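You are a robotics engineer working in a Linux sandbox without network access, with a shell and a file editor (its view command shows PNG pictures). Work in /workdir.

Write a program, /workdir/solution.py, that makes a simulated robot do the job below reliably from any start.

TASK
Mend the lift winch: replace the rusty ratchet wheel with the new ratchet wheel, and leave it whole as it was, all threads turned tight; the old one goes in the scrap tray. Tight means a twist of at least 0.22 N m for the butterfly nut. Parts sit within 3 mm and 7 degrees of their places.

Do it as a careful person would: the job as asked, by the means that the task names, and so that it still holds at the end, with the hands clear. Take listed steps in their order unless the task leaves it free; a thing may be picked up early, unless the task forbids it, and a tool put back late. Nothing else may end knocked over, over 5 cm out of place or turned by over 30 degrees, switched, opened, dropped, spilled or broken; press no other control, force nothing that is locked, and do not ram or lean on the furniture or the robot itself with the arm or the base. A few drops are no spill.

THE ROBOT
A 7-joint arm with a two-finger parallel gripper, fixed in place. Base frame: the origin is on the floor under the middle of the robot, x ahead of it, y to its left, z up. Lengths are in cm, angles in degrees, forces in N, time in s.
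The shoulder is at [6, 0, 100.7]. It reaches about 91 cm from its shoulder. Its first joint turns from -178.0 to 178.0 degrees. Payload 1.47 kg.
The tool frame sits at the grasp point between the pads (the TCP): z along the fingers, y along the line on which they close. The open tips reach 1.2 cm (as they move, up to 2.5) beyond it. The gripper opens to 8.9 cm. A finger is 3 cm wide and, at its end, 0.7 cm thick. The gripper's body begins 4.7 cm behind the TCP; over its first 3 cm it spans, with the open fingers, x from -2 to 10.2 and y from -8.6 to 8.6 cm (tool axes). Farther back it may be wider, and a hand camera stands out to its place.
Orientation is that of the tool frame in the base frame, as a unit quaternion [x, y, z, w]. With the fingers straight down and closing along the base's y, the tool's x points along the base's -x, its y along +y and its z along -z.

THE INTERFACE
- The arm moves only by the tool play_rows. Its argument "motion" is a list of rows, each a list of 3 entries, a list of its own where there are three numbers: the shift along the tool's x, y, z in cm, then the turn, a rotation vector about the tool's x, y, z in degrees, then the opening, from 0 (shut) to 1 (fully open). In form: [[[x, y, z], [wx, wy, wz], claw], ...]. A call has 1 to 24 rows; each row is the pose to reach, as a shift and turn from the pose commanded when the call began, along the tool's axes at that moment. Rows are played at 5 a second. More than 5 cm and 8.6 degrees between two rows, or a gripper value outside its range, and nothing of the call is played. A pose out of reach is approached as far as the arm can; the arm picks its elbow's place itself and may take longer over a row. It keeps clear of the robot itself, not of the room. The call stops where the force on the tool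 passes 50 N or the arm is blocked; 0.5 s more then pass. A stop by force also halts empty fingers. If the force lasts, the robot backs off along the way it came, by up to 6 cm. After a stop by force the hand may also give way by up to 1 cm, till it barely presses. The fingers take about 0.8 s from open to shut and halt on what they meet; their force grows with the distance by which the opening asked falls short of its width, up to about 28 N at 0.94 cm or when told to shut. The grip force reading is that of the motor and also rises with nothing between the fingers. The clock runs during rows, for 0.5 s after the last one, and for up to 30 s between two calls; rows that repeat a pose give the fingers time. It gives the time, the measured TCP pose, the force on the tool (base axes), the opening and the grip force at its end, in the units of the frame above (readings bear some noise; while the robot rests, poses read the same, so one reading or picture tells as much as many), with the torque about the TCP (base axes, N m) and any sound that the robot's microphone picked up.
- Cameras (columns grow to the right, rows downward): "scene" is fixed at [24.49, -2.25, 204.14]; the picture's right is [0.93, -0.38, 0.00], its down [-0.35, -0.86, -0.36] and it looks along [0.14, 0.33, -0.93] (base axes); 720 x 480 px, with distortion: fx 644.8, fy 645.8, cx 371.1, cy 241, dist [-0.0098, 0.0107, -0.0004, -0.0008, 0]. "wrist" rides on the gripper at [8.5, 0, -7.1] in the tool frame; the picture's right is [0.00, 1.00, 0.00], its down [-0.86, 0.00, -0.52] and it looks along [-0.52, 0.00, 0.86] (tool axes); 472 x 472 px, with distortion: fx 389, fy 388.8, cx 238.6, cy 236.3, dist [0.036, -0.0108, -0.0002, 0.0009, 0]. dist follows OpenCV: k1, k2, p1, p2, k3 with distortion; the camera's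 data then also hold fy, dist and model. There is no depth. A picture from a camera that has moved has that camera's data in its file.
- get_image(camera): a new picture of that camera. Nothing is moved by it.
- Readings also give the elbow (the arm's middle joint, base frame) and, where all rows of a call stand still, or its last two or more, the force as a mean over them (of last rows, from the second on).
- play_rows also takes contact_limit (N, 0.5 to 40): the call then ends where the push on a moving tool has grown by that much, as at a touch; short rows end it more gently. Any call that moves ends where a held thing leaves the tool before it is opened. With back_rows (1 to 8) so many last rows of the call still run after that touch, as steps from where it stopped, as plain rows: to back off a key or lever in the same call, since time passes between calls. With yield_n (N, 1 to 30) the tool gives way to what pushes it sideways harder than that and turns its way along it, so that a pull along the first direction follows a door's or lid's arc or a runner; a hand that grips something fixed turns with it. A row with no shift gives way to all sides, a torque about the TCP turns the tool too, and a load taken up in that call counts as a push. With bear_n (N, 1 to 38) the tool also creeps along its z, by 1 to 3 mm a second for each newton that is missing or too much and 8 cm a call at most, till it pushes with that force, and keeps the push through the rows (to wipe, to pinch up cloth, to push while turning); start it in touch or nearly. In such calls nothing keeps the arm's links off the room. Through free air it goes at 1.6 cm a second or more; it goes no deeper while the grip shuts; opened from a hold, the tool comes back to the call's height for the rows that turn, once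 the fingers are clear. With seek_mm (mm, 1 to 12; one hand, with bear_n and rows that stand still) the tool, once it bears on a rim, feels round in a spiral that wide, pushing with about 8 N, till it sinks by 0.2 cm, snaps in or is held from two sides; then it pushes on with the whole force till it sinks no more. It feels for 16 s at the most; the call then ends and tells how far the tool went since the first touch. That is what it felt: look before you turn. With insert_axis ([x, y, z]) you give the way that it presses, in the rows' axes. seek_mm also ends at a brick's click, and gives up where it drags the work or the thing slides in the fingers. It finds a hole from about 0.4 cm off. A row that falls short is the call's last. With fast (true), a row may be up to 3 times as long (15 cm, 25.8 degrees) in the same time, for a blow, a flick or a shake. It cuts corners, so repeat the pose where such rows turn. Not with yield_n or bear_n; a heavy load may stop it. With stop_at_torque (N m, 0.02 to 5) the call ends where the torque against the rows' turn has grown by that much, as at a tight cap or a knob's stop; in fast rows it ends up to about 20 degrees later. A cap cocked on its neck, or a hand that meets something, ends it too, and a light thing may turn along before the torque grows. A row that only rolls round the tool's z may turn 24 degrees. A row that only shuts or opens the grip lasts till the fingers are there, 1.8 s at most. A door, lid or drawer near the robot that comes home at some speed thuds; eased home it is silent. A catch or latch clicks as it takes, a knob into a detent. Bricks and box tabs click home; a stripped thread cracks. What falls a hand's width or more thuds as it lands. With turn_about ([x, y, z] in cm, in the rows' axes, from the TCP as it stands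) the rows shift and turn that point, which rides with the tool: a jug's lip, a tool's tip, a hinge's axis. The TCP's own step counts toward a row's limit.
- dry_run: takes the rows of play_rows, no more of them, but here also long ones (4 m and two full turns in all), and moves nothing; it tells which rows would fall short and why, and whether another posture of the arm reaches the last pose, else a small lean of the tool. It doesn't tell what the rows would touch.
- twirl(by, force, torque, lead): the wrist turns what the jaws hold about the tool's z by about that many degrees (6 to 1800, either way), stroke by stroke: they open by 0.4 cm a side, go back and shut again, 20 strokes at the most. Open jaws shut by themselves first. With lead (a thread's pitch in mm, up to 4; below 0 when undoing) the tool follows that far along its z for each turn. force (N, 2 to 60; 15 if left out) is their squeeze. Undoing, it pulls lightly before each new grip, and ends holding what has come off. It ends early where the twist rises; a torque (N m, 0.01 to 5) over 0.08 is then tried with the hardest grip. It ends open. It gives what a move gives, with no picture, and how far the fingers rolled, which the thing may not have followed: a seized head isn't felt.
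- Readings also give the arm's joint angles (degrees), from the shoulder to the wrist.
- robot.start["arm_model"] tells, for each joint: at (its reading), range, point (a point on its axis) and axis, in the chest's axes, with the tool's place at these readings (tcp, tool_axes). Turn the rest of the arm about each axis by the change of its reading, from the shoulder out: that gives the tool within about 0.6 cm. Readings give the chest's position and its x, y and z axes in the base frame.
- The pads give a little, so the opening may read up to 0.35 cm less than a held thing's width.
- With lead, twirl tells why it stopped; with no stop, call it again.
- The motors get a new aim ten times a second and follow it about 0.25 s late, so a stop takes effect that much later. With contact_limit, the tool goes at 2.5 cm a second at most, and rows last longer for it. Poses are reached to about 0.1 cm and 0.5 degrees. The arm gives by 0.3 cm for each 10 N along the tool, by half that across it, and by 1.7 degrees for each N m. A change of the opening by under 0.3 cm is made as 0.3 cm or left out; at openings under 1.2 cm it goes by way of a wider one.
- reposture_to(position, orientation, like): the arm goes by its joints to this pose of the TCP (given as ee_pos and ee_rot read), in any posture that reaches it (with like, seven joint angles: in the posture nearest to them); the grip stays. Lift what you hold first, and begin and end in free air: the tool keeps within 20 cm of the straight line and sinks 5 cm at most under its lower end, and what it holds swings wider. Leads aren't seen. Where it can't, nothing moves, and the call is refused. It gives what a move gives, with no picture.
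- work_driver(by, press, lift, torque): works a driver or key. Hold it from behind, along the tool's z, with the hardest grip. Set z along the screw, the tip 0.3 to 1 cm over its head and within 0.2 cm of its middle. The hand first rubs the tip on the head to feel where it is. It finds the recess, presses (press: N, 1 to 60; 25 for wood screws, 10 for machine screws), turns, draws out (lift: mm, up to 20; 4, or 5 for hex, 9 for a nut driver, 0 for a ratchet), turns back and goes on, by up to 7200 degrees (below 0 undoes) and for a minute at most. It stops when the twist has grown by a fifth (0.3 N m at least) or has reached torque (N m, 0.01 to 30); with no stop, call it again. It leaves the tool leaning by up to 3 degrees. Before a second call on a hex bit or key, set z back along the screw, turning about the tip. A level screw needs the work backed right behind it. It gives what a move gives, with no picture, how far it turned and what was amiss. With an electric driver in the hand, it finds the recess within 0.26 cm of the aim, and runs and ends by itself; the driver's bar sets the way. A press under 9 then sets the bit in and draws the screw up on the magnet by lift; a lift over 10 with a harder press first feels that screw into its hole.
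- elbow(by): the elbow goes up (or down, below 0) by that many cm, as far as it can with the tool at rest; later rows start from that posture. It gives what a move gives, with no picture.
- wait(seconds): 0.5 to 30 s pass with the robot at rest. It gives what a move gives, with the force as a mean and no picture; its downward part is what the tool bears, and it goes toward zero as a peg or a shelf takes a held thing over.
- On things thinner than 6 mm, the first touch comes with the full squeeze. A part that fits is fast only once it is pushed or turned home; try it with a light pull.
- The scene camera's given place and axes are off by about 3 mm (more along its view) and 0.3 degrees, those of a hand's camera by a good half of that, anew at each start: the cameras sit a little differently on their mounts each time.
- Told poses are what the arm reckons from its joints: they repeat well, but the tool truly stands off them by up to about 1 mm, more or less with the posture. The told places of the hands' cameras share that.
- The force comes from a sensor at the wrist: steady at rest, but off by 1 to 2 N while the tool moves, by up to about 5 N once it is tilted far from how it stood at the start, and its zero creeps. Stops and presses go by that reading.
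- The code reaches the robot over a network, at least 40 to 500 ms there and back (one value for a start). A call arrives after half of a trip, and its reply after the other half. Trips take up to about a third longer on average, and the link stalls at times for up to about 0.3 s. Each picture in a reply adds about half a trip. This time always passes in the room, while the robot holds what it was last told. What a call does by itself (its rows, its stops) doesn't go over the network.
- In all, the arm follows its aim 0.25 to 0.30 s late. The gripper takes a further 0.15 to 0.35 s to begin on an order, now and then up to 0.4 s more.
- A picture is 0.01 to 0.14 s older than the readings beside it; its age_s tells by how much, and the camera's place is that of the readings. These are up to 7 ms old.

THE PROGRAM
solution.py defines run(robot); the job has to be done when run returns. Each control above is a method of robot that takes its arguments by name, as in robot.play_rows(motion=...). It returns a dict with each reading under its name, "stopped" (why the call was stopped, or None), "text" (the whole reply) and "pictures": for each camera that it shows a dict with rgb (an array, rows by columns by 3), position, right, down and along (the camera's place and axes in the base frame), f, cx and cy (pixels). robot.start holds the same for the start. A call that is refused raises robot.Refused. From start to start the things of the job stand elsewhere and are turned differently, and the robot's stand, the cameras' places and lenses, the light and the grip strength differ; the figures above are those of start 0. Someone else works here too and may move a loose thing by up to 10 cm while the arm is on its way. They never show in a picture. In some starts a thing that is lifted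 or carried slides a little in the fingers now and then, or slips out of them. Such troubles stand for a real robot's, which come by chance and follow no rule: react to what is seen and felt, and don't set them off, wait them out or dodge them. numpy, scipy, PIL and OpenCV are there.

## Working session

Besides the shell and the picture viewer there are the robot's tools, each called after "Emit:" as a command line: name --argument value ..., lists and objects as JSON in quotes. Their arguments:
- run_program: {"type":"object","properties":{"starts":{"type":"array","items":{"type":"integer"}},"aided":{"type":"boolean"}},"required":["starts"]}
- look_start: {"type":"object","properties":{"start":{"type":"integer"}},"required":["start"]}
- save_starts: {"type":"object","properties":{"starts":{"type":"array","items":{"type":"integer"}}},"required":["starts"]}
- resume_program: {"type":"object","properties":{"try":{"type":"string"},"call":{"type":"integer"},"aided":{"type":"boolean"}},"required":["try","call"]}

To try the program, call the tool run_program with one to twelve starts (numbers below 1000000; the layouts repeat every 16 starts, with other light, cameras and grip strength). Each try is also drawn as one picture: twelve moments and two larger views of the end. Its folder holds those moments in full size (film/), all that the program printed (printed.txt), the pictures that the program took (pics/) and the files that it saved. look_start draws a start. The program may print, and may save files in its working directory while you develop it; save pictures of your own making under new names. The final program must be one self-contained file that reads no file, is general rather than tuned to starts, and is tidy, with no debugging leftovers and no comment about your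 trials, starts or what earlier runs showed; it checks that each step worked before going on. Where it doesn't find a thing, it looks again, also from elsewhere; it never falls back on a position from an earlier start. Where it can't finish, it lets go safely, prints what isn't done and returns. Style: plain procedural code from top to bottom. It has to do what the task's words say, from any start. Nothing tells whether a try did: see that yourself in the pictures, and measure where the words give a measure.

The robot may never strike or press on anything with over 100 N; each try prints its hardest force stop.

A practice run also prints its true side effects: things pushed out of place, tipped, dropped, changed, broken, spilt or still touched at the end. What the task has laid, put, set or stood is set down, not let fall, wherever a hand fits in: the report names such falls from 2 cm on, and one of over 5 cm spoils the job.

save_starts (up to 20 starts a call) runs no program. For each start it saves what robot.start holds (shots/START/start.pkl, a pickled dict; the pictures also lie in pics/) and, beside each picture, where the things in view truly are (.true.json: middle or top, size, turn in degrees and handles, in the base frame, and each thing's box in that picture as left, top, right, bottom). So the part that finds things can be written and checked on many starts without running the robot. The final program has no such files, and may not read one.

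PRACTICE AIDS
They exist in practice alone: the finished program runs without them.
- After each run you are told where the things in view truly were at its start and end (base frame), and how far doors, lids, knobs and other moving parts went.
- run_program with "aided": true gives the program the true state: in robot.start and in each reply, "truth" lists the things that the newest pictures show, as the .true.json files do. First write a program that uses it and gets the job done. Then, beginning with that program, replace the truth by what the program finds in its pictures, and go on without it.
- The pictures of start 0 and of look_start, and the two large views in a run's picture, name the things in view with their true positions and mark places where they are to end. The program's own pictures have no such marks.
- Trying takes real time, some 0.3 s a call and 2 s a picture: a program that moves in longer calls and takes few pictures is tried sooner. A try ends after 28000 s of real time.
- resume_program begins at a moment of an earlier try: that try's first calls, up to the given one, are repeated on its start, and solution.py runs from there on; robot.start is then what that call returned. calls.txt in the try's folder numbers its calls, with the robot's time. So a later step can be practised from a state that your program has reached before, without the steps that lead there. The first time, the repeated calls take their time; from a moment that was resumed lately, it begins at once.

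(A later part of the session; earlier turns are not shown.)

```bash
cd /workdir/dev && cat job.py
```

```text
# ---------------------------------------------------------------- getting to know the bench

CELL = 0.5
GRID = (200, 120)
CELLS = lattice(CELL * np.arange(GRID[0]) - 55, CELL * np.arange(GRID[1]) - 25, [0])
FLAT = [1, 1, 0, 0, 0, 8]


def cells_of(job, points):
    """The rows and columns of the table's map under some points."""
    index = np.round((at(inv(job.winch), points) - CELLS[0])[..., :2] / CELL).astype(int)
    return tuple(np.moveaxis(np.clip(index, 0, np.array(GRID) - 1), -1, 0))


def grown(mask, by):
    size = 2 * round(by / CELL) + 1
    return cv2.dilate(mask.astype(np.uint8), cv2.getStructuringElement(cv2.MORPH_ELLIPSE, (size, size))) > 0


def cells_showing(job, view, colour):
    cells = at(job.winch, CELLS)
    near = np.linalg.norm(cells - view['camera'][:3, 3], axis=1) < view['focal'][0] / 3.5
    return (near & (shows(view, colour, cells) > 0)).reshape(GRID)


def look(job):
    """A picture from the hand's camera. What it shows of the bare table goes into the map."""
    picture = job.robot.get_image(camera='wrist')['pictures']['wrist']
    view = make_view(picture, job.fix, moved(fingers(job.reading['opening']), tool_now(job))['solids'])
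    #DBG log_look(job, picture)
    if job.tint is not None:
        paint(view, job.tint)
        job.table |= cells_showing(job, view, 'table')
    return view


def scene_view(job):
    return make_view(job.robot.get_image(camera='scene')['pictures']['scene'])


def find_winch(job, whole):
    """Finds the winch roughly, in the scene camera or from around the robot, and then from right above."""
    heights = np.arange(job.aim[2, 3] - 56, job.aim[2, 3] - 14, 2)
    home = raised(job.aim, 3)
    for swing in (0, 40, -40, 80, -80, 0):
        goal = pose(SHOULDER) @ pose(yaw=np.clip(bearing(home) + swing, -100, 100) - bearing(home)) @ pose(-SHOULDER) @ home
        glide(job, way(job, job.aim, goal), WIDEST)
        job.scene = scene_view(job)
        frame, merit = spot_winch(job.scene, whole, heights)
        if merit < 0.5:
            frame, merit = spot_winch(look(job), whole, heights)
        #DBG print('rough winch', show(frame), merit)
        if merit > 0.5:
            over = frame @ hand([0, 0, 32], 90)
            glide(job, way(job, job.aim, in_reach(raised(over, max(job.aim[2, 3] - over[2, 3], 0)))))
            raise_elbow(job)
            frame, merit = spot_winch(look(job), whole, frame[2, 3] + np.arange(-8, 9, 2))
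            #DBG print('near winch', show(frame), merit)
            if merit > 0.55:
                job.winch = frame
                return
    raise Trouble("the winch can't be seen")


def measure_winch(job, whole, views, height_slack):
    """Fits the winch and the camera's place on the hand to views from all round the spindle."""
    for reaches in ((10, 7, 5, 3), (4, 2.5, 1.5, 1.5)):
        job.winch, edges = fit(views, whole.shape, job.winch, [1, 1, height_slack, 0, 0, 3], reaches,
                               camera_slack=[0.3, 0.3, 0.3, 0.5, 0.5, 0.5])
    job.fix = inv(views[0]['told']) @ views[0]['camera']
    #DBG print('winch', show(job.winch), edges, 'fix', show(job.fix))
    if edges < 0.4:
        raise Trouble("the winch can't be measured")
    for part in job.things:
        if part.mounted:
            part.frame = job.winch @ part.seat


def map_bench(job, views):
    """Maps the bare table, and the card that leans back behind the winch."""
    beside = at(job.winch, [[x, y, 0] for x in range(-14, 15) for y in range(-9, 10) if abs(x) > 10 or abs(y) > 7])

    def table_tint(some):
        pixels = [(view, project(view, beside[~hidden(beside, view['camera'][:3, 3], view['screen'])])) for view in some]
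        return np.median(np.vstack([sample(tints(view), spots[None])[0][in_frame(view, spots)] for view, spots in pixels]), axis=0)

    job.tint = table_tint(views)
    paper = np.zeros(GRID, bool)
    for view in views:
        paint(view, job.tint)
        job.table |= cells_showing(job, view, 'table')
        paper |= cells_showing(job, view, 'paper')
    paper &= ~job.table & (CELLS[:, 1] > 8).reshape(GRID)
    count, labels, sizes, _ = cv2.connectedComponentsWithStats(paper.astype(np.uint8))
    card = np.zeros(GRID, np.uint8)
    found = [k for k in range(1, count) if sizes[k, cv2.CC_STAT_AREA] * CELL ** 2 > 40]
    if found:
        cv2.fillConvexPoly(card, cv2.convexHull(cv2.findNonZero(np.isin(labels, found).astype(np.uint8))), 1)
    card = grown(card, 1)
    depth = CELL * np.cumsum(card, axis=1)
    points = (CELLS + np.outer(np.minimum(2 * depth, 27), Z)).reshape(*GRID, 3)
    job.card = at(job.winch, points[::3][card[::3] & (depth[::3] < 16)])
    #DBG log_map(job, 'map', card)


def survey(job):
    """Finds and measures the winch, maps the bench, and finds the new wheel and the tray."""
    whole = make_winch([job.guard, job.crank, job.guard_nut, job.crank_nut])
    find_winch(job, whole)
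    views = []
    for heading, height in ((225, 30), (180, 19), (90, 19), (0, 19), (-45, 30)):
        goal = in_reach(job.winch @ hand([0, 0, height], heading))
        glide(job, way(job, job.aim, goal))
        views.append(look(job))
    measure_winch(job, whole, views, 1)
    map_bench(job, views)
    read_wings(job, job.crank_nut, views)
    feel_height(job, job.crank_nut)
    measure_winch(job, whole, views, 0)
    for nut in (job.crank_nut, job.guard_nut):
        read_wings(job, nut, views)
    for loose in (job.new_wheel, job.tray):
        frame, merit = max((find_in(job, view, loose) for view in views), key=lambda found: found[1])
        #DBG print(loose.name, show(frame), merit)
        loose.frame = frame if merit > 0.6 else None
        if loose.frame is None:
            hunt(job, loose)


def feel_height(job, nut):
    """Touches a seated nut's hub, which tells the winch's height."""
    touch = nut.frame @ hand([0, 0, NUT_TOUCH], 0)
    touch = [touch, touch @ pose(yaw=180)][handiest(job, [touch, touch @ pose(yaw=180)], 1.3, nut)]
    travel(job, raised(touch, 2.2), 1.3)
    if not creep(job, raised(touch, -1.2), 3.5, 0.15) or abs(job.aim[2, 3] - touch[2, 3]) > 1.1:
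        raise Trouble("the winch isn't as high as it looks")
    #DBG print('felt', tool_now(job)[2, 3] - touch[2, 3])
    job.winch = raised(job.winch, tool_now(job)[2, 3] - touch[2, 3])
    glide(job, [raised(job.aim, 1.5)])


def read_wings(job, nut, views, rise=0.0):
    """Measures how a nut stands on its thread, and tells whether it's there."""
    seat = raised(job.winch @ nut.seat, rise)
    fits = [fit(views, nut.shape, seat @ pose(yaw=yaw), [0.05, 0.05, 0.3, 0, 0, 10], (4, 2.5, 1.5)) for yaw in range(0, 180, 12)]
    frame, edges = max(fits, key=lambda found: found[1])
    #DBG print('wings', nut.name, show(inv(seat) @ frame), np.round(sorted(f[1] for f in fits)[::-2], 2))
    nut.frame = pose(seat[:3, 3], yaw_of(frame))
    return edges > 0.35


# ---------------------------------------------------------------- finding loose things

def find_in(job, view, loose):
    """Searches one view for a thing on the table, away from the other things."""
    table = grown(job.table, 2 + loose.shape['points'][:, 1].max())
    places = at(job.winch, CELLS[table.ravel() & np.any(np.abs(CELLS) > [8.5, 6, 0], axis=1)])
    for other in job.things:
        if other is not loose and other is not job.load and other.frame is not None and not other.mounted:
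            places = places[np.linalg.norm(places - at(other.frame, other.spots[0][1]).mean(axis=0), axis=1) > 2.5]
    return search(view, loose, places, FLAT)


def opening_for(job, loose):
    return job.opening if job.load else getattr(loose, 'width', WIDEST) + 1.6


def best_grip(job, loose):
    tools = [loose.frame @ grip for grip in loose.grips]
    return loose.grips[handiest(job, tools, opening_for(job, loose), loose)]


def close_look(job, loose):
    """Goes over a loose thing and measures it there. Gives the grip to use, or None if it isn't there."""
    for _ in range(4):
        grip, before = best_grip(job, loose), loose.frame
        travel(job, in_reach(raised(before @ grip, 6)), opening_for(job, loose))
        view = look(job)
        turns = (0, 30, 60) if loose.period == 90 else (0,)
        frame, merit = max((refine(view, loose, before @ pose(yaw=turn), FLAT) for turn in turns), key=lambda found: found[1])
        #DBG print('close', loose.name, show(frame), round(merit, 2), truth_of(job, loose))
        if merit < 0.68:
            frame, merit = max((frame, merit), find_in(job, view, loose), key=lambda found: found[1])
            #DBG print('  searched', show(frame), round(merit, 2))
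        if merit < 0.55:
            break
        loose.frame = frame
        grips = [g for g in loose.grips if apart(frame @ g, before @ grip)[1] < 10]
        if grips and apart(frame, before)[0] < 1.5:
            return min(grips, key=lambda g: apart(frame @ g, before @ grip)[1])
    loose.frame, loose.last_seen = None, loose.frame
    return None


def hunt(job, loose):
    """Finds a thing: where it was, or else from viewpoints all along the bench. Gives the grip to use."""
    grip = None if loose.frame is None else close_look(job, loose)
    near = at(inv(job.winch), getattr(loose, 'last_seen', job.winch)[:3, 3])
    stands = [(near[0], min(near[1], 4), heading) for heading in (0, 180, 90)]
    stands += sorted(((x, 0, heading) for x in (-25, -8, 8, 22) for heading in (0, 180)), key=lambda s: abs(s[0] - near[0]))
    for x, y, heading in stands:
        if grip is not None:
            break
        travel(job, in_reach(job.winch @ hand([x, y, 23], heading)), job.opening if job.load else WIDEST)
        frame, merit = find_in(job, look(job), loose)
        #DBG print('hunt', loose.name, show(frame), round(merit, 2), truth_of(job, loose))
        if merit > 0.5:
            loose.frame = frame
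            grip = close_look(job, loose)
    if grip is None:
        raise Trouble(f"the {loose.name} can't be found")
    return grip


# ---------------------------------------------------------------- taking and laying down

def centred(part, held):
    """A part's pose in the hand, with what the pads fix put right: its middle and, if it's flat, its turn."""
    grip = min(part.grips, key=lambda g: apart(held @ g, np.eye(4))[1])
    turn, pitch, _ = Rotation.from_matrix((held @ grip)[:3, :3]).as_euler('ZYX', degrees=True)
    return pose((held @ grip)[:3, 3] * [1, 0, 1]) @ pose(pitch=pitch) @ pose(yaw=turn if part.round else 0) @ inv(grip)


def close_on(job, part, goal):
    """Lowers the open hand round a part and shuts it; tells whether it has the part's width."""
    glide(job, way(job, job.aim, raised(goal, 2.2), 2.5))
    blocked = creep(job, goal, 4, 0.4) and job.aim[2, 3] > goal[2, 3] + 0.25
    held, opening = inv(tool_now(job)) @ part.frame, job.opening
    job.free_force = np.array(job.reading['wrist_force'])
    if blocked or abs(set_opening(job, 0) - part.width) > 0.25:
        #DBG print('no grip', part.name, blocked, brief(job))
        set_opening(job, opening)
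        return False
    job.load, part.held = part, centred(part, held)
    return True


def pick_up(job, part):
    """Takes a loose part from the bench."""
    for _ in range(4):
        grip = hunt(job, part)
        if close_on(job, part, part.frame @ grip):
            return
    raise Trouble(f"the {part.name} can't be gripped")


def side_push(job):
    """What pushes the hand sideways."""
    return (rest(job)[0] - job.free_force) * [1, 1, 0]


def draw_off(job, part):
    """Takes a part off the winch, straight up and without forcing it."""
    for _ in range(3):
        goal = part.frame @ best_grip(job, part)
        travel(job, raised(goal, 3.5), opening_for(job, part))
        if close_on(job, part, goal):
            break
    else:
        raise Trouble(f"the {part.name} can't be gripped")
    top = goal[2, 3] + part.entry + 0.3
    for _ in range(8):
        eased = pose(0.015 * side_push(job)) @ job.aim
        #DBG print('draw', part.name, brief(job))
        if not creep(job, raised(eased, top - eased[2, 3]), 9, 0.45):
            part.mounted = False
            return
    raise Trouble(f"the {part.name} doesn't come off")


def measure_load(job, view):
    """Measures how the part sits in the fingers: it may have slid or tipped. Tells whether it shows clearly."""
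    part, tool = job.load, tool_now(job)
    local = seen_from(view, tool)
    held, edges = fit([local], part.shape, part.held, [0.3, 0.3, 0, 0, 0, 2], (4, 2.5, 1.5))
    for pitch in (0, -8, 8, -18, 18):
        for slide in (0, 0.3, 0.6, 0.9):
            guess = pose(-slide * tool[2, :3]) @ pose(2 * Z, pitch=pitch) @ pose(-2 * Z) @ part.held
            other, other_edges = fit([local], part.shape, guess, [0.3, 0.3, 0.3, 0, 5, 2])
            if other_edges > edges + 0.08:
                held, edges = other, other_edges
        if edges > 0.5:
            break
    #DBG print('held', part.name, 'was', show(part.held), 'now', show(held), round(edges, 2), truth_of(job, part))
    if edges > 0.35:
        part.held = centred(part, held)
    return edges > 0.35


def free_spot(job, part):
    """A near place where a part can lie with room round it, well off the card and the table's edge."""
    bare = job.table.astype(np.uint8)
    for other in job.things:
        if other is not part and other.frame is not None and not other.mounted:
            corners = np.column_stack(cells_of(job, at(other.frame, outline(other)))[::-1]).astype(np.int32)
            cv2.fillConvexPoly(bare, cv2.convexHull(corners), 0)
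    bare[[0, -1]] = bare[:, [0, -1]] = 0
    room = CELL * cv2.distanceTransform(bare, cv2.DIST_L2, 5)
    bench = cv2.fillConvexPoly(np.zeros(GRID, np.uint8), cv2.convexHull(cv2.findNonZero(bare)), 1)
    bench[cells_of(job, job.card)] = 0
    inland = CELL * cv2.distanceTransform(bench, cv2.DIST_L2, 5)
    places = at(job.winch, CELLS[(room > 2).ravel()][::2])
    points, boxes = obstacles(job), hand_boxes(part.width + 1.6)
    for least in (3.3, 2.2):
        for turn in (0, 90, -90, 180):
            lying = pose(yaw=yaw_of(job.aim @ part.held) + turn) @ part.rests[0]
            footprint = at(lying, outline(part)[::6])
            margin = room[cells_of(job, footprint + places[:, None])].min(axis=1)
            distance = np.linalg.norm(places + footprint.mean(axis=0) - job.aim[:3, 3], axis=1)
            safety = inland[cells_of(job, places)]
            for k in np.argsort(distance - 1.5 * np.minimum(margin, 5) - 2.5 * np.minimum(safety, 10)):
                if margin[k] > least:
                    tool = pose(places[k]) @ lying @ inv(part.held)
                    if (overreach(raised(tool, 7)) < -1 and abs(wrap(yaw_of(tool) - bearing(tool))) < 150
                            and clearance(points, tool, boxes) > least - 0.8):
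                        return pose(places[k]) @ lying
    raise Trouble(f'there is no room to lay the {part.name} down')


def still_free(job, view, part, spot):
    """Tells whether the table is bare round a spot, as far as the view shows it, and corrects the map."""
    under = np.zeros(GRID, bool)
    under[cells_of(job, at(spot, outline(part)))] = True
    index = np.flatnonzero(grown(under, 2))
    cells = at(job.winch, CELLS[index])
    low, high = load_box(part)
    cover = moved(solid(oblong(low[0], high[0], low[1], high[1]), low[2], high[2]), tool_now(job))['solids']
    pixels = project(view, cells)
    seen = in_frame(view, pixels) & (pixels[:, 1] < view['centre'][1] + 25) & ~hidden(cells, view['camera'][:3, 3], cover)
    taken = seen & (shows(view, 'table', cells) == 0)
    #DBG print('still free', seen.sum(), taken.sum())
    if taken.sum() * CELL ** 2 < 3:
        return True
    job.table.flat[index[taken]] = False
    return False


def lay_down(job, spot):
    """Lowers the part in the hand onto a spot and lets go; tells whether it came to rest there."""
    part = job.load
    goal = spot @ inv(part.held)
    glide(job, way(job, job.aim, raised(goal, 3), 3))
    touched = creep(job, raised(goal, -0.8), 3.5, 0.3)
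    #DBG print('lay', part.name, touched, job.aim[2, 3] - goal[2, 3], truth_of(job, part))
    if not touched or job.aim[2, 3] > goal[2, 3] + 1.2:
        glide(job, way(job, job.aim, raised(goal, 6), 3))
        return False
    job.load, part.frame = None, spot
    set_opening(job, part.width + 1.6)
    return True


def park(job, part):
    """Lays the part in the hand on a free spot of the table."""
    for _ in range(5):
        spot = free_spot(job, part)
        travel(job, raised(spot @ inv(part.held), 7))
        view = look(job)
        measure_load(job, view)
        if still_free(job, view, part, spot):
            if lay_down(job, spot):
                return
            job.table[cells_of(job, at(spot, outline(part)))] = False
    raise Trouble(f"the {part.name} can't be laid down")


def scrap(job, part):
    """Lays the part in the hand into the tray, and checks that it lies there."""
    for _ in range(3):
        hunt(job, job.tray)
        spot = pose(job.tray.frame[:3, 3] + 0.4 * Z, yaw_of(job.aim @ part.held))
        spot = in_reach(spot @ inv(part.held)) @ part.held
        if lay_down(job, spot):
            glide(job, way(job, job.aim, in_reach(raised(job.aim, 8))))
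            if shows(look(job), 'rust', at(spot, part.spots[0][1])).mean() < 0.3:
                raise Lost(f"the {part.name} isn't in the tray")
            return
    raise Trouble(f"the {part.name} can't be laid in the tray")


# ---------------------------------------------------------------- putting parts on

def feel_in(job, part, seat, depth):
    """Lowers the part in the hand to depth over its seat. Where it catches, it follows the side push
    or tries a little to one side. Gives the height over the seat that it has reached."""
    tries = [radius * spin(angle * Z) @ X for radius, step in ((0.1, 90), (0.19, 45)) for angle in range(0, 360, step)]
    centre = shift = np.zeros(3)
    for attempt in range(24):
        goal = pose(shift) @ seat @ inv(part.held)
        if attempt == 0:
            glide(job, way(job, job.aim, raised(goal, part.entry + 1.0), 2))
            job.free_force = np.array(job.reading['wrist_force'])
        creep(job, raised(goal, min(job.aim[2, 3] - goal[2, 3] + 0.3, part.entry + 0.9)), 15, 0.3)
        creep(job, raised(goal, depth - 0.4), 4 if depth else 7, 0.3)
        gap = tool_now(job)[2, 3] - goal[2, 3]
        #DBG print('feel', part.name, attempt, shift.round(2), round(gap, 2), 'err', (tool_now(job) - goal)[:2, 3].round(2), brief(job), truth_of(job, part))
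        if gap > depth + 0.15 and attempt % 4 == 0:
            measure_load(job, look(job))
            gap = (tool_now(job) @ part.held)[2, 3] - seat[2, 3]
        if gap < depth + 0.15:
            break
        push = side_push(job)
        if np.linalg.norm(push) > 1.3:
            shift = shift + push * np.clip(0.022, 0.05 / np.linalg.norm(push), 0.1 / np.linalg.norm(push))
            centre = shift if gap < part.entry - 0.3 else centre
        elif tries:
            shift = centre + job.winch[:3, :3] @ tries.pop(0)
        else:
            break
    return gap


def put_on(job, part, depth=0.0):
    """Brings the part in the hand over its seat, lowers it to depth over the seat and lets go."""
    turns = [pose(yaw=turn) for turn in range(0, 360, part.period)]
    turn = turns[handiest(job, [job.winch @ part.seat @ turn @ inv(part.held) for turn in turns], part.width + 1.6)]
    over = job.winch @ pose(Z * max(11.4 - part.seat[2, 3], 0) if not depth else 2.8 * Z) @ part.seat @ turn
    travel(job, over @ inv(part.held))
    clear = measure_load(job, look(job))
    seat = job.winch @ part.seat @ turn
    if not clear or lean_of(seat @ inv(part.held) @ inv(job.aim)) > 15:
        park(job, part)
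        raise Lost(f"the {part.name} doesn't sit well in the fingers")
    gap = feel_in(job, part, seat, depth)
    if gap > max(depth + 0.15, part.entry - 1.0):
        creep(job, raised(job.aim, 2), 15)
        park(job, part)
        raise Lost(f"the {part.name} doesn't go on")
    job.load, part.frame, part.mounted = None, raised(seat, depth), True
    set_opening(job, 1.3 if depth else part.width + 1.6)


def check_seated(job, part):
    """Looks whether a part sits on its seat."""
    glide(job, way(job, job.aim, raised(job.aim, 7), 3.5))
    view = look(job)
    cover = moved(job.base, job.winch)['solids']
    fits = [fit([view], part.shape, raised(part.frame, rise), [0.1, 0.1, 0.5, 2, 2, 3], cover=cover) for rise in (0, 0.5, 1.0, 1.8)]
    frame, edges = max(fits, key=lambda found: found[1])
    #DBG print('seated', part.name, show(inv(part.frame) @ frame), round(edges, 2), truth_of(job, part))
    return edges > 0.4 and apart(frame, part.frame)[0] < 0.45 and apart(frame, part.frame)[1] < 5


# ---------------------------------------------------------------- the butterfly nuts

NUT_TOUCH = 3.62
THREAD = 0.76
PITCH = 0.125
TIGHT = 0.33


def roll_rows(tool, angle, step, opening):
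    """Rows that turn the hand about the upright by an angle, anticlockwise from above."""
    count = max(int(np.ceil(abs(angle) / step)), 1)
    return [(tool @ pose(yaw=-a), opening) for a in np.linspace(0, angle, count + 1)[1:]]


def turn_left(job, sense):
    """How far the wrist has still to go in a stroke."""
    return 90 - sense * wrap(yaw_of(job.aim) - bearing(job.aim))


def grip_wings(job, nut, sense):
    """Lets go, winds the wrist back and grips the wings anew, just over the hub."""
    for attempt in range(3):
        heading = bearing(nut.frame) + sense * (wrap(sense * (yaw_of(nut.frame) - bearing(nut.frame)) + 50, 180) - 50)
        goal = hand(nut.frame[:3, 3] + (NUT_TOUCH + 0.13) * Z, heading)
        rows = []
        if apart(job.aim, goal)[0] > 0.5 or lean_of(job.aim) < 179:
            travel(job, raised(goal, 1.6), 1.3)
        else:
            up = hand(goal[:3, 3] + 1.4 * Z, yaw_of(job.aim))
            rows = [(job.aim, 1.3), (up, 1.3)]
            rows += roll_rows(up, heading - bearing(up) - wrap(yaw_of(up) - bearing(up)), 23.9, 1.3)
        if job.reading['elbow'][2] < job.elbow_top - 2.5:
            play(job, rows)
            raise_elbow(job)
            job.elbow_top, rows = job.reading['elbow'][2], []
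        rows += [(raised(goal, 1.4), 1.3), (raised(goal, 0.5), 1.3), (goal, 1.3), (goal, 0)]
        stopped = play(job, rows)
        push = job.reading['wrist_force'][2] - job.free_force[2]
        #DBG print('wings', nut.name, round(nut.frame[2, 3] - (job.winch @ nut.seat)[2, 3], 2), brief(job))
        if not stopped and abs(job.reading['opening'] - nut.width) < 0.2 and push < 14:
            if push > 3:
                nut.frame = raised(nut.frame, 0.03 * push)
                play(job, [(raised(goal, 0.03 * push), 0)])
            return
        set_opening(job, 2.2)
        glide(job, way(job, job.aim, raised(goal, 6), 3))
        if not read_wings(job, nut, [look(job)], nut.frame[2, 3] - (job.winch @ nut.seat)[2, 3]):
            break
    nut.mounted, nut.frame, nut.last_seen = False, None, nut.frame
    raise Lost(f"the {nut.name} isn't on its thread")


def turn_nut(job, nut, angle, step, **options):
    """Turns the gripped nut, anticlockwise from above, and follows its thread. Tells whether it was stopped."""
    before, seat = yaw_of(job.aim), (job.winch @ nut.seat)[2, 3]
    stopped = play(job, roll_rows(job.aim, angle, step, 0), **options)
    turned = angle + wrap(yaw_of(job.aim) - before - angle)
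    rise = np.clip(nut.frame[2, 3] - seat + PITCH * turned / 360, 0, THREAD + 0.1)
    nut.frame = pose([*nut.frame[:2, 3], seat + rise], yaw_of(job.aim))
    return stopped


def start_strokes(job, nut):
    """Brings the open fingers over a nut; gives the torque that the wrist reads with nothing to turn."""
    if apart(job.aim, nut.frame)[0] > 5:
        travel(job, hand(nut.frame[:3, 3] + (NUT_TOUCH + 1.8) * Z, yaw_of(job.aim)), 1.3)
    job.free_force, torque = rest(job)
    job.elbow_top = job.reading['elbow'][2]
    return torque[2]


def unscrew(job, nut):
    """Turns a nut up its thread until it lifts off, and keeps hold of it."""
    start_strokes(job, nut)
    seat = (job.winch @ nut.seat)[2, 3]
    for stroke in range(24):
        grip_wings(job, nut, 1)
        if stroke == 0:
            turn_nut(job, nut, 36, 6)
        turn_nut(job, nut, turn_left(job, 1), 23.9)
        if nut.frame[2, 3] - seat > THREAD - 0.09:
            gripped = job.aim
            if not creep(job, raised(gripped, 0.9), 4, 0.15):
                job.load, nut.mounted, nut.held = nut, False, centred(nut, inv(gripped) @ nut.frame)
                return
            #DBG print('lift', brief(job))
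    raise Trouble(f"the {nut.name} doesn't come off")


def snug_up(job, nut, zero):
    """Turns on in small steps until the nut stands hard against its seat; tells whether it does."""
    for _ in range(36):
        #DBG print('snug', round(job.reading['torque'][2] - zero, 2), round(yaw_of(tool_now(job)), 1), end='; ')
        if job.reading['torque'][2] - zero > TIGHT and rest(job)[1][2] - zero > TIGHT:
            #DBG print(brief(job), truth_of(job, nut))
            return True
        turn_nut(job, nut, -1.5, 1.5)
    return False


def tighten(job, nut):
    """Turns a nut down its thread until it's tight."""
    zero = start_strokes(job, nut)
    seat = (job.winch @ nut.seat)[2, 3]
    for stroke in range(22):
        grip_wings(job, nut, -1)
        near = nut.frame[2, 3] - seat < 0.16
        stopped = turn_nut(job, nut, -turn_left(job, -1), 9 if near else 23.9, stop_at_torque=0.12 if near else 0.25)
        seating = (stopped and near) or abs(job.reading['torque'][2] - zero) > 0.09
        if seating and snug_up(job, nut, zero):
            set_opening(job, 1.3)
            return
    raise Trouble(f"the {nut.name} doesn't get tight")


# ---------------------------------------------------------------- the job

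def take(job, part):
    if not part.mounted:
        pick_up(job, part)
    elif part.threaded:
        unscrew(job, part)
    else:
        draw_off(job, part)


def remove(job, part):
    """Takes a part off the winch: the rusty wheel goes into the tray, the others onto the table."""
    for _ in range(5):
        try:
            take(job, part)
            (scrap if part is job.rusty_wheel else park)(job, part)
            return
        except Lost as why:
            print(f'{why}; looking for it')
    raise Trouble(f"the {part.name} keeps getting away")


def install(job, part):
    """Puts a part onto the winch; a nut is turned tight."""
    for _ in range(6):
        try:
            take(job, part)
            if part.threaded:
                put_on(job, part, THREAD)
                tighten(job, part)
            else:
                put_on(job, part)
            part.frame = pose((job.winch @ part.seat)[:3, 3], yaw_of(part.frame))
            if check_seated(job, part):
                return
        except Lost as why:
            print(f'{why}; fetching it anew')
    raise Trouble(f"the {part.name} doesn't get seated")


def withdraw(job):
    """Lays down what the hand still holds and takes the hand clear."""
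    try:
        if job.load and not job.load.mounted:
            park(job, job.load)
    except (Trouble, Lost, job.robot.Refused):
        if job.load:
            creep(job, raised(job.aim, -20), 4, 0.5)
    job.load = None
    set_opening(job, min(job.reading['opening'] + 1.6, WIDEST))
    if job.winch is not None:
        play(job, [(tool, job.opening) for tool in way(job, job.aim, in_reach(raised(job.aim, job.winch[2, 3] + 28 - job.aim[2, 3])))])


def run(robot):
    job = SimpleNamespace(robot=robot, reading=robot.start, opening=robot.start['opening'], load=None, fix=np.eye(4),
                          winch=None, base=base_shape(), tint=None, table=np.zeros(GRID, bool), card=np.zeros((0, 3)),
                          crank_nut=make_nut("crank's nut", [0, 0, 8.8]), guard_nut=make_nut("guard's nut", [4.6, 0, 5.9]),
                          crank=make_crank(), guard=make_guard(), tray=make_tray(),
                          rusty_wheel=make_wheel('rusty wheel', 'rust'), new_wheel=make_wheel('new wheel', 'grey'))
    job.aim = tool_now(job)
    coming_off = [job.crank_nut, job.crank, job.guard_nut, job.guard, job.rusty_wheel]
    going_on = [job.new_wheel, job.guard, job.guard_nut, job.crank, job.crank_nut]
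    job.things = coming_off + [job.new_wheel, job.tray]
    for part in coming_off:
        part.mounted = True
    steps = [(remove, part) for part in coming_off] + [(install, part) for part in going_on]
    try:
        survey(job)
        while steps:
            step, part = steps[0]
            #DBG print('=====', step.__name__, part.name, job.reading['time'])
            step(job, part)
            steps.pop(0)
        print('The new wheel is in, the rusty one is in the tray, and both nuts are tight.')
    except (Trouble, Lost, robot.Refused) as why:
        #DBG traceback.print_exc(file=sys.stdout)
        print(f'Stopped: {why}. Not done: ' + ', '.join(f'{step.__name__} the {part.name}' for step, part in steps) + '.')
    withdraw(job)
```

```bash
cd /workdir/dev && cat h.py summ.py t8.py mont.py && ls ../runs && nproc && free -g && diff old/find.py find.py | head -150
```

```text
from sol import *
import pickle, glob
def load(run,n):
    d=pickle.load(open(f'/workdir/runs/{run}/v{n:02d}.pkl','rb'))
    k=d['know']; st=d['state']
    job=SimpleNamespace(reading=st)
    tool=tool_now(job)
    v=make_view(d['pictures']['wrist'],k['fix'],moved(fingers(st['opening']),tool)['solids'])
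    if k['tint'] is not None: paint(v,k['tint'])
    return v,k,st,tool
def over(v,items,sc=2,crop=None):
    im=cv2.resize(v['rgb'].astype(np.uint8),None,fx=sc,fy=sc,interpolation=cv2.INTER_CUBIC)
    for shape,fr,col in items:
        p,px,n=edges_in_view(v,shape,fr)
        for x,y in px: cv2.circle(im,(int((x+.5)*sc),int((y+.5)*sc)),1,col,-1)
    return im
def save(ims,name='v.png',cols=3):
    h=max(i.shape[0] for i in ims); w=max(i.shape[1] for i in ims)
    rows=(len(ims)+cols-1)//cols
    out=np.zeros((rows*h,cols*w,3),np.uint8)
    for k,i in enumerate(ims): out[k//cols*h:k//cols*h+i.shape[0],k%cols*w:k%cols*w+i.shape[1]]=i
    cv2.imwrite('/workdir/dev/'+name,out[:,:,::-1])
import sys,re
for f in sys.argv[1:]:
    print('#########',f)
    last=None
    for l in open(f'/workdir/runs/{f}/printed.txt'):
        l=l.rstrip()
        if l.startswith(('wings','lift','draw','   [v')) :
            if l.startswith('   [v'): last=l.split()[0]
            if l.startswith('wings') and ' t=' in l: J=re.search(r'j=\[[^]]*\]',l).group(0)
            continue
        if l.startswith('snug'):
            p=l.split('; '); l=f'snug n={len(p)-1} first {p[0][5:]} last {p[-2][5:]} '+p[-1][:150]
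        l=re.sub(r' T=\[[^]]*\]','',l); l=re.sub(r' p=\[[^]]*\]','',l); l=re.sub(r'(\.\d\d)\d+',r'\1',l); l=re.sub(' +',' ',l)
        if l.startswith(('held','close','hunt','seated')): l=f'{last} '+l
        if l.startswith(('  File',' File','Trace')): continue
        print(l[:200])
from h import *
import json,time,sys
def truth(s):
    T=json.load(open(f'../shots/{s}/pics/000_scene.true.json'))['things']
    n=max([t for t in T if t['name']=='butterfly nut'],key=lambda t:t['centre'][2])
    g=[t for t in T if t['name']=='ratchet guard'][0]
    return pose(n['centre'][:2]+[74],g['yaw'])
t=time.time()
parts=[make_guard(),make_crank(),make_nut('a',[4.6,0,5.9]),make_nut('b',[0,0,8.8])]; W=make_winch(parts); print('build',time.time()-t)
for s in range(16):
    d=pickle.load(open(f'../shots/{s}/start.pkl','rb')); v=make_view(d['pictures']['scene']); z=d['ee_pos'][2]
    t=time.time(); fr,m=spot_winch(v,W,np.arange(z-56,z-14,2))
    print(s,show(inv(truth(s))@fr) if fr is not None else None,round(m,2),round(time.time()-t,1))
import sys,cv2,numpy as np
out=sys.argv[1]; cols=int(sys.argv[2]); sc=float(sys.argv[3])
ims=[cv2.resize(cv2.imread(f),None,fx=sc,fy=sc,interpolation=cv2.INTER_CUBIC) for f in sys.argv[4:]]
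for im,f in zip(ims,sys.argv[4:]): cv2.putText(im,'/'.join(f.split('/')[-2:]),(4,16),0,0.5,(0,255,0),1)
H=max(i.shape[0] for i in ims); Wd=max(i.shape[1] for i in ims)
ims=[cv2.copyMakeBorder(i,0,H-i.shape[0],0,Wd-i.shape[1],0) for i in ims]
while len(ims)%cols: ims.append(ims[0]*0)
cv2.imwrite(out,np.vstack([np.hstack(ims[i:i+cols]) for i in range(0,len(ims),cols)]))
002_start0
003_start0
004_start0
005_start0
006_start0
007_start0
008_start0
009_start0
010_start0
010_start9
011_start0
011_start9
012_start1
012_start12
012_start13
012_start2
012_start3
012_start7
2
               total        used        free      shared  buff/cache   available
Mem:               3           0           3           0           0           3
Swap:              0           0           0
3c3
< # ---------------------------------------------------------------- finding things in a picture
---
> # ---------------------------------------------------------------- finding things in pictures
16c16
<              'yellow': (yellow > 0.2) & (red < 0.3), 'red': (red > 0.33) & (yellow < 0.1),
---
>              'yellow': (yellow > 0.17) & (red < 0.3), 'red': (red > 0.33) & (yellow < 0.1),
18c18,20
<              'blue': warm < -0.27, 'grey': (warm < -0.12) & (warm > -0.45), 'paper': (bright > 0.4) & (warm < 0)}
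---
>              'blue': warm < -0.27, 'grey': (warm < -0.12) & (warm > -0.45) & (bright > -0.7),
>              'dark': (warm < -0.14) & (warm > -0.55), 'paper': (bright > 0.4) & (warm < 0),
>              'shade': (warm < 0) & (warm > -0.27) & (bright < -0.1)}
21a24,27
> def indices(view, pixels):
>     return tuple(np.clip(np.round(pixels[..., k]), 0, view['rgb'].shape[1 - k] - 1).astype(int) for k in (1, 0))
> 
> 
24,60c30,103
<     pixels = project(view, points).reshape(-1, 2)
<     columns, rows = np.clip(np.round(pixels), 0, np.array(view['rgb'].shape[1::-1]) - 1).astype(int).T
<     return view['colours'][colour][rows, columns].reshape(np.shape(points)[:-1])
< 
< 
< def colour_match(view, thing, frame, shifts=np.zeros((1, 3))):
<     """For the pose moved by each of the shifts: how well the thing's colours show there, and end at its rim."""
<     outward = level(circle(0, 0, 1, 12), 0)
<     total = 0
<     for colour, points in thing.spots:
<         inside = at(frame, points)
<         around = inside[(inside @ outward.T).argmax(axis=0)] + 1.6 * outward
<         total += len(points) * (shows(view, colour, inside + shifts[:, None]).mean(axis=1)
<                                 - 0.6 * shows(view, colour, around + shifts[:, None]).mean(axis=1))
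<     return total / sum(len(points) for _, points in thing.spots)
< 
< 
< def search(view, thing, places, slack, rests=None):
<     """The best pose of a thing that lies at one of the places, with its merit (0 to 1)."""
<     frames = [pose(yaw=yaw) @ rest for k, rest in enumerate(rests or thing.rests)
<               for yaw in range(0, 360 if k else thing.period, 10)]
<     colour, points = thing.spots[0]
<     places = places[shows(view, colour, places + at(frames[0], points).mean(axis=0)) > 0]
<     places = np.random.default_rng(0).permutation(places)[:4000]
<     best = None, 0.0
<     if len(places):
<         match = np.array([colour_match(view, thing, frame, places) for frame in frames])
<         for _ in range(3):
<             centre = places[match.max(axis=0).argmax()]
<             near = np.linalg.norm(places - centre, axis=1) < 3
<             local = np.where(near, match, 0)
<             for k in np.argsort(-local.max(axis=1))[:9]:
<                 if local[k].max() > max(0.45, best[1] - 0.15):
<                     guess = pose(places[local[k].argmax()]) @ frames[k]
<                     best = max(best, refine(view, thing, guess, slack), key=lambda found: found[1])
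<             match[:, near] = 0
<     return best
---
>     return view['colours'][colour][indices(view, project(view, points))]
> 
> 
> def clues(view, thing, known):
>     """Layers that speak for a thing: two for the direction of edges, one where its outline can't end, and
>     one for each of its colours. What the known things (shape, pose, colour) explain counts less."""
>     lines, alike = np.zeros((2, *view['rgb'].shape[:2]), np.float32)
>     for shape, frame, colour in known:
>         lines[indices(view, edges_in_view(view, shape, frame)[1])] = 1
>         if colour == thing.spots[0][0]:
>             cv2.fillConvexPoly(alike, cv2.convexHull(project(view, at(frame, shape['points'])).astype(np.int32)), 1)
>     down, right = np.gradient(view['rgb'] / (0.6 + view['rgb'].mean(axis=2, keepdims=True) / 250), axis=(0, 1))
>     grain = np.dstack([(down ** 2 - right ** 2).sum(axis=2), -2 * (down * right).sum(axis=2)])
>     strength = np.clip((np.linalg.norm(grain, axis=2) ** 0.5 - 2) / 6, 0, 1) * (1 - 0.7 * cv2.dilate(lines, np.ones((5, 5))))
>     colours = [view['colours'][colour] for colour, _ in thing.spots]
>     alike = cv2.dilate(alike, np.ones((5, 5)))
>     return np.dstack([unit(grain) * strength[..., None], np.max(colours, axis=0) * (1 - alike),
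>                       *(mask * (1 - 0.25 * alike) for mask in colours)]).astype(np.float32)
> 
> 
> def likeness(view, layers, thing, frames):
>     """For each of many poses: how well the thing's edges and how well its colours agree with the clues."""
>     turns, places = frames[:, :3, :3], frames[:, None, :3, 3]
>     eyes = ((view['camera'][:3, 3] - places) @ turns)[:, 0] - thing.middle
>     spots = np.vstack([points for _, points in thing.spots])
>     cloud = np.hstack([thing.sights[(eyes @ DIRECTIONS.T).argmax(axis=1)], np.tile(spots, (len(frames), 1, 1))])
>     pixels = project(view, cloud @ turns.transpose(0, 2, 1) + places)
>     seen = layers[indices(view, pixels)] * in_frame(view, pixels)[..., None]
>     x, y = np.moveaxis(unit(pixels[:, 48:96] - pixels[:, :48]), -1, 0)
>     own = np.repeat(3 + np.arange(len(thing.spots)), [len(points) for _, points in thing.spots])
>     return ((seen[:, :48, 0] * (x * x - y * y) + seen[:, :48, 1] * 2 * x * y).mean(axis=1),
>             seen[:, 120 + np.arange(len(spots)), own].mean(axis=1) - 0.6 * seen[:, 96:120, 2].mean(axis=1))
> 
> 
> def shaken(thing, frames, steps):
>     """The poses, each shifted and turned about the thing's centre by its step."""
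>     out, centre = frames.copy(), thing.body.mean(axis=0)
>     out[:, :3, :3] = Rotation.from_rotvec(steps[:, 3:]).as_matrix() @ frames[:, :3, :3]
>     out[:, :3, 3] += steps[:, :3] + (frames - out)[:, :3, :3] @ centre
>     return out
> 
> 
> def search(views, thing, guesses, slack, known=()):
>     """Improves many guessed poses at once, from coarse to fine. Gives the best one and its merit (0 to 1)."""
>     if not len(guesses):
>         return None, 0.0
>     random = np.random.default_rng(0)
>     sharp = [clues(view, thing, known) for view in views]
>     scale = (np.array(slack) > 0) / np.repeat([1, 0.6 * thing.size], 3)
>     frames, spread = guesses, 0.2 + 0.1 * thing.size
>     for chains in (240, 120, 60, 30):
>         layers = []
>         for view, image in zip(views, sharp):
>             blur = 0.4 * spread * view['focal'][0] / np.median(np.linalg.norm(frames[:, :3, 3] - view['camera'][:3, 3], axis=1))
>             layers.append(cv2.GaussianBlur(image, (0, 0), blur))
>             layers[-1][..., :2] *= 1 + blur / 4
> 
>         def score(poses):
>             return np.concatenate([sum(sum(likeness(view, image, thing, some)) for view, image in zip(views, layers))
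>                                    for some in np.array_split(poses, 1 + len(poses) // 1000)])
> 
>         frames = frames[np.argsort(-score(frames))[:chains]]
>         for _ in range(max(np.count_nonzero(slack) - 1, 2)):
>             steps = random.normal(0, spread, (len(frames), 16, 6)) * scale * np.linspace(0, 1, 16)[:, None]
>             trials = shaken(thing, np.repeat(frames, 16, axis=0), steps.reshape(-1, 6))
>             frames = trials[16 * np.arange(len(frames)) + score(trials).reshape(-1, 16).argmax(axis=1)]
>         spread *= 0.6
>     distinct = []
>     for frame in frames[np.argsort(-score(frames))]:
>         if all(apart(frame, other)[0] > 0.3 or apart(frame, other)[1] > 10 for other in distinct):
>             distinct.append(frame)
>     best = max((refine(views, thing, frame, slack, known) for frame in distinct[:5]), key=merit_of)
>     twins = [refine(views, thing, best[0] @ pose(yaw=turn), slack, known) for turn in (30, 60) if thing.round]
>     return max([best] + twins, key=merit_of)
63c106,110
< def refine(view, thing, guess, slack, cover=()):
---
> def merit_of(found):
>     return found[1]
> 
> 
> def refine(views, thing, guess, slack, known=()):
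65,69c112,118
<     doubt = 0.25 + 0.06 * np.abs(thing.shape['points']).max()
<     pixels_per_cm = view['focal'][0] / np.linalg.norm(view['camera'][:3, 3] - guess[:3, 3])
<     reaches = np.geomspace(np.clip(doubt * pixels_per_cm, 4, 14), 1.5, 6)
<     frame, edges = fit([view], thing.shape, guess, slack, reaches, cover)
<     return frame, float(np.sqrt(edges * max(colour_match(view, thing, frame)[0], 0)))
---
>     views = [view for view in views if in_frame(view, project(view, at(guess, thing.middle)))]
>     if not views:
>         return guess, 0.0
```

View /workdir/start0/pics/000_scene.png

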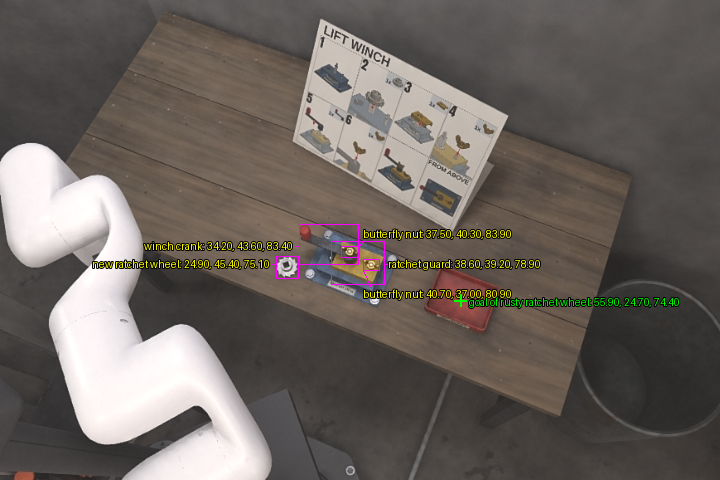

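```bash
cd /workdir/dev && python3 summ.py 012_start13 | head -90; python3 mont.py v.png 4 0.8 ../runs/011_start0/v0{6,7,8,9}.jpg ../runs/011_start0/v1{0,1,4,5}.jpg
```

```text
######### 012_start13
rough winch [48.76 44.05 73.13] ypr [-45. 0. 0.] 0.80
near winch [47.82 43.5 73.13] ypr [-45.2 0. 0. ] 0.86
winch [48.06 43.77 73.52] ypr [-45.2 0. 0. ] 0.81 fix [-0.02 -0.27 -0.11] ypr [ 0. -0. 0.]
felt 0.45
winch [48.06 43.76 73.97] ypr [-45.2 0. 0. ] 0.81 fix [-0.02 -0.04 -0.5 ] ypr [ 0. -0. 0.]
new wheel [38.17 39.47 73.97] ypr [50.8 0. 0. ] 0.87
scrap tray [66.33 28.12 73.97] ypr [134.6 0. 0. ] 0.88
===== remove crank's nut 30.3
[v07] held crank's nut was [-0. -0. 3.69] ypr [ 0. 0. -180.] now [ 0.05 -0.13 3.74] ypr [ 0.4 -0.4 180. ] 0.58 [([51.3, 40.6, 80.9], -45.0, 0), ([31.2, 55.8, 81.8], -44.0, 0)]
still free 112 0
lay crank's nut True 0.20 [([51.3, 40.6, 80.9], -45.0, 0), ([31.2, 55.8, 75.0], -44.0, 1)]
===== remove crank 136.6
[v08] held crank was [-3.91 0. 3.61] ypr [180. 0.1 180. ] now [-3.74 -0.1 3.61] ypr [-179.9 0.1 180. ] 0.6 [([36.9, 60.0, 83.2], -45.0, 15)]
still free 55 0
lay crank True 0.43 [([36.9, 59.9, 76.7], -45.0, 15)]
===== remove guard's nut 157.6
[v09] held guard's nut was [ 0. -0. 3.69] ypr [ 0. 0. -180.] now [ 0.14 -0.13 3.69] ypr [ 0.2 0. 180. ] 0.62 [([52.2, 27.5, 81.6], 132.0, 0), ([31.1, 55.8, 75.0], -44.0, 0)]
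still free 117 0
lay guard's nut True 0.43 [([52.4, 27.3, 75.0], 132.0, 0), ([31.1, 55.8, 75.0], -44.0, 0)]
===== remove ratchet guard 275.3
[v10] held ratchet guard was [ 1.64 -0. 2.44] ypr [180. 0.2 180. ] now [ 1.63 -0.08 2.44] ypr [179.9 0.2 180. ] 0.89 [([23.7, 62.6, 82.0], -45.0, 0)]
still free 156 0
 !! 294.9 stopped in row 1: the held thing left the tool; the commanded pose is now the measured one
the ratchet guard slipped out of the fingers; looking for it
[v11] hunt ratchet guard [22.55 63.49 73.97] ypr [-45.4 0. 0. ] 1.0 [([23.7, 62.4, 74.9], -45.0, 0)]
[v12] close ratchet guard [22.52 63.5 73.97] ypr [-45.3 0. 0. ] 0.97 [([23.7, 62.4, 74.9], -45.0, 0)]
[v13] held ratchet guard was [-1.58 -0. 2.4 ] ypr [ 0. 0.1 -180. ] now [-1.59 0.05 2.4 ] ypr [ 0.4 0.1 180. ] 0.93 [([23.0, 62.7, 81.8], -45.0, 0)]
still free 158 0
lay ratchet guard True 0.05 [([23.0, 62.7, 75.0], -45.0, 0)]
===== remove rusty wheel 316.8
[v14] close scrap tray [66.44 28.18 73.97] ypr [134.8 0. 0. ] 0.83 [([66.5, 28.3, 75.4], -45.0, 0)]
lay rusty wheel True 0.08 [([66.4, 28.3, 75.5], -75.0, 0)]
===== install new wheel 341.3
[v16] close new wheel [38.19 39.48 73.97] ypr [50.9 0. 0. ] 0.88 [([38.3, 39.5, 75.1], 51.0, 0)]
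[v17] held new wheel was [-0.03 -0. 3.52] ypr [ 0. -0. 180.] now [-0.06 -0.02 3.52] ypr [ 0. -0. 180.] 0.81 [([48.2, 43.8, 86.6], 45.0, 0)]
feel new wheel 0 [0. 0. 0.] 4.49 err [-0.01 0. ] t=359.6 yaw=45.0 F=[0.2,-0.2,-1.2] op=2.31 j=[36,33,13,90,-8,58,6] [([48.2, 43.9, 83.6], 45.0, 3)]
[v18] held new wheel was [-0.06 -0. 3.52] ypr [ 0. -0. 180.] now [-0.15 0. 3.6 ] ypr [ -0.1 -1.9 -180. ] 0.84 [([48.2, 43.9, 83.6], 45.0, 3)]
feel new wheel 1 [ 0.07 -0.07 0. ] 4.45 err [-0.06 0.05] t=363.4 yaw=44.6 F=[-0.5,-0.2,-0.2] op=2.31 j=[36,32,13,93,-8,54,6] [([48.2, 43.8, 83.7], 45.0, 1)]
feel new wheel 2 [0.07 0.07 0. ] 4.48 err [-0.04 -0.06] t=367.0 yaw=44.6 F=[-0.6,-1.0,-0.8] op=2.31 j=[36,32,13,93,-8,55,6] [([48.2, 43.9, 83.7], 45.0, 1)]
feel new wheel 3 [-0.07 0.07 0. ] 4.32 err [-0.04 -0.05] t=370.8 yaw=44.6 F=[-0.2,-1.1,-1.3] op=2.31 j=[36,32,13,93,-8,54,7] [([48.1, 43.9, 83.5], 45.0, 1)]
feel new wheel 4 [-0.09 0.02 0. ] 4.3 err [-0.03 -0.01] t=374.5 yaw=44.6 F=[0.2,-1.0,-1.8] op=2.31 j=[36,32,13,93,-8,54,7] [([48.1, 43.9, 83.5], 45.0, 1)]
[v19] held new wheel was [-0.15 -0. 3.6 ] ypr [ -0.1 -1.9 -180. ] now [-0.16 0. 3.6 ] ypr [ 0.3 -1.9 -180. ] 0.74 [([48.1, 43.9, 83.5], 45.0, 1)]
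feel new wheel 5 [-0.16 -0.05 0. ] -0.1 err [0.02 0.03] t=380.9 yaw=45.1 F=[-0.2,-1.1,2.2] op=2.31 j=[36,35,12,96,-9,48,7] [([48.1, 43.9, 79.1], 45.0, 1)]
[v20] seated new wheel [-0.01 0.04 0. ] ypr [ 0.9 -0. -0.5] 0.94 [([48.1, 43.8, 79.1], 46.0, 0)]
===== install ratchet guard 383.2
[v21] close ratchet guard [21.81 63.8 73.97] ypr [-45.6 0. 0. ] 0.99 [([23.0, 62.7, 74.9], -45.0, 0)]
[v22] held ratchet guard was [ 1.62 -0. 2.48] ypr [180. 0.3 180. ] now [ 1.66 -0.09 2.48] ypr [-179.7 0.3 -180. ] 0.94 [([49.2, 42.6, 86.3], -46.0, 0)]
feel ratchet guard 0 [0. 0. 0.] 0.03 err [0.06 0. ] t=404.5 yaw=134.5 F=[0.2,0.6,-0.3] op=5.8 j=[23,40,27,92,-21,53,-77] [([49.3, 42.6, 79.0], -46.0, 0)]
[v23] seated ratchet guard [ 0.03 -0.03 0.01] ypr [-0.5 -0.1 0.1] 0.94 [([49.2, 42.6, 78.9], -46.0, 0)]
===== install guard's nut 407.1
[v24] close guard's nut [52.3 27.28 73.97] ypr [132.2 0. 0. ] 0.89 [([52.4, 27.3, 75.0], 132.0, 0), ([31.1, 55.8, 75.0], -44.0, 0)]
[v25] held guard's nut was [-0.03 -0. 3.67] ypr [ 0. -0.1 -180. ] now [-0.13 -0.07 3.67] ypr [ -0.1 -0.1 -180. ] 0.55 [([51.3, 40.5, 83.7], 135.0, 0), ([31.1, 55.8, 75.0], -44.0, 0)]
feel guard's nut 0 [0. 0. 0.] 0.72 err [0.1 0.05] t=422.5 yaw=134.8 F=[2.6,1.5,0.1] op=0.39 j=[19,37,29,91,-20,57,-81] [([51.3, 40.6, 81.7], 135.0, 0), ([31.1, 55.8, 75.0], -44.0, 0)]
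snug n=13 first -0.08 126.1 last 0.43 108.8 t=538.4 yaw=108.6 F=[0.1,0.2,0.1] op=0.44 j=[26,36,20,92,-14,55,-58] [([51.3, 40.6, 80.9], 109.0, 0), ([31.1
[v26] seated guard's nut [ 0.04 -0.02 0.11] ypr [0.3 0.4 0.4] 0.88 [([51.3, 40.6, 80.9], 109.0, 0), ([31.1, 55.8, 75.0], -44.0, 0)]
===== install crank 540.7
[v27] close crank [40.54 56.1 74.29] ypr [-45.3 -12.8 0. ] 0.85 [([37.0, 59.8, 76.5], -45.0, 13)]
[v28] held crank was [-3.95 0. 3.67] ypr [180. 0.2 180. ] now [-3.99 -0.09 3.64] ypr [-179.5 1.4 -180. ] 0.66 [([44.8, 46.9, 88.7], -45.0, 0)]
feel crank 0 [0. 0. 0.] 0.08 err [0.01 0.1 ] t=558.9 yaw=134.8 F=[0.9,0.1,-1.1] op=1.77 j=[29,37,26,90,-17,56,-75] [([44.9, 47.0, 83.6], -45.0, 1)]
[v29] seated crank [-0.08 0.01 0.17] ypr [-0.1 -0.3 0.3] 0.76 [([44.8, 47.1, 83.4], -45.0, 2)]
===== install crank's nut 561.3
[v30] close crank's nut [31.1 55.77 73.97] ypr [135.8 0. 0. ] 0.84 [([51.3, 40.6, 80.9], 109.0, 0), ([31.1, 55.8, 75.0], -44.0, 0)]
[v31] held crank's nut was [ 0. -0. 3.7] ypr [ 0. 0.1 -180. ] now [ 0.01 -0.03 3.7 ] ypr [ -0. 0.1 -180. ] 0.51 [([51.3, 40.6, 80.9], 109.0, 0), ([48.0, 43.8, 86.6], -45.0, 0)]
feel crank's nut 0 [0. 0. 0.] 0.83 err [0.07 0.08] t=578.7 yaw=134.8 F=[0.1,-0.2,0.4] op=0.39 j=[26,34,26,89,-17,61,-79] [([51.3, 40.6, 80.9], 109.0, 0), ([48.1, 43.8, 84.6], -45.0, 0)]
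snug n=17 first -0.12 -23.7 last 0.5 -46.2 t=684.1 yaw=-46.2 F=[0.2,-0.5,0.1] op=0.44 j=[57,33,-14,90,8,58,87] [([51.3, 40.6, 80.9], 109.0, 0), ([48.1, 
[v32] seated crank's nut [0.04 0.01 0.15] ypr [ 1.6 0.6 -0. ] 0.9 [([51.3, 40.6, 80.9], 109.0, 0), ([48.1, 43.8, 83.9], -45.0, 0)]
The new wheel is in, the rusty one is in the tray, and both nuts are tight.
```

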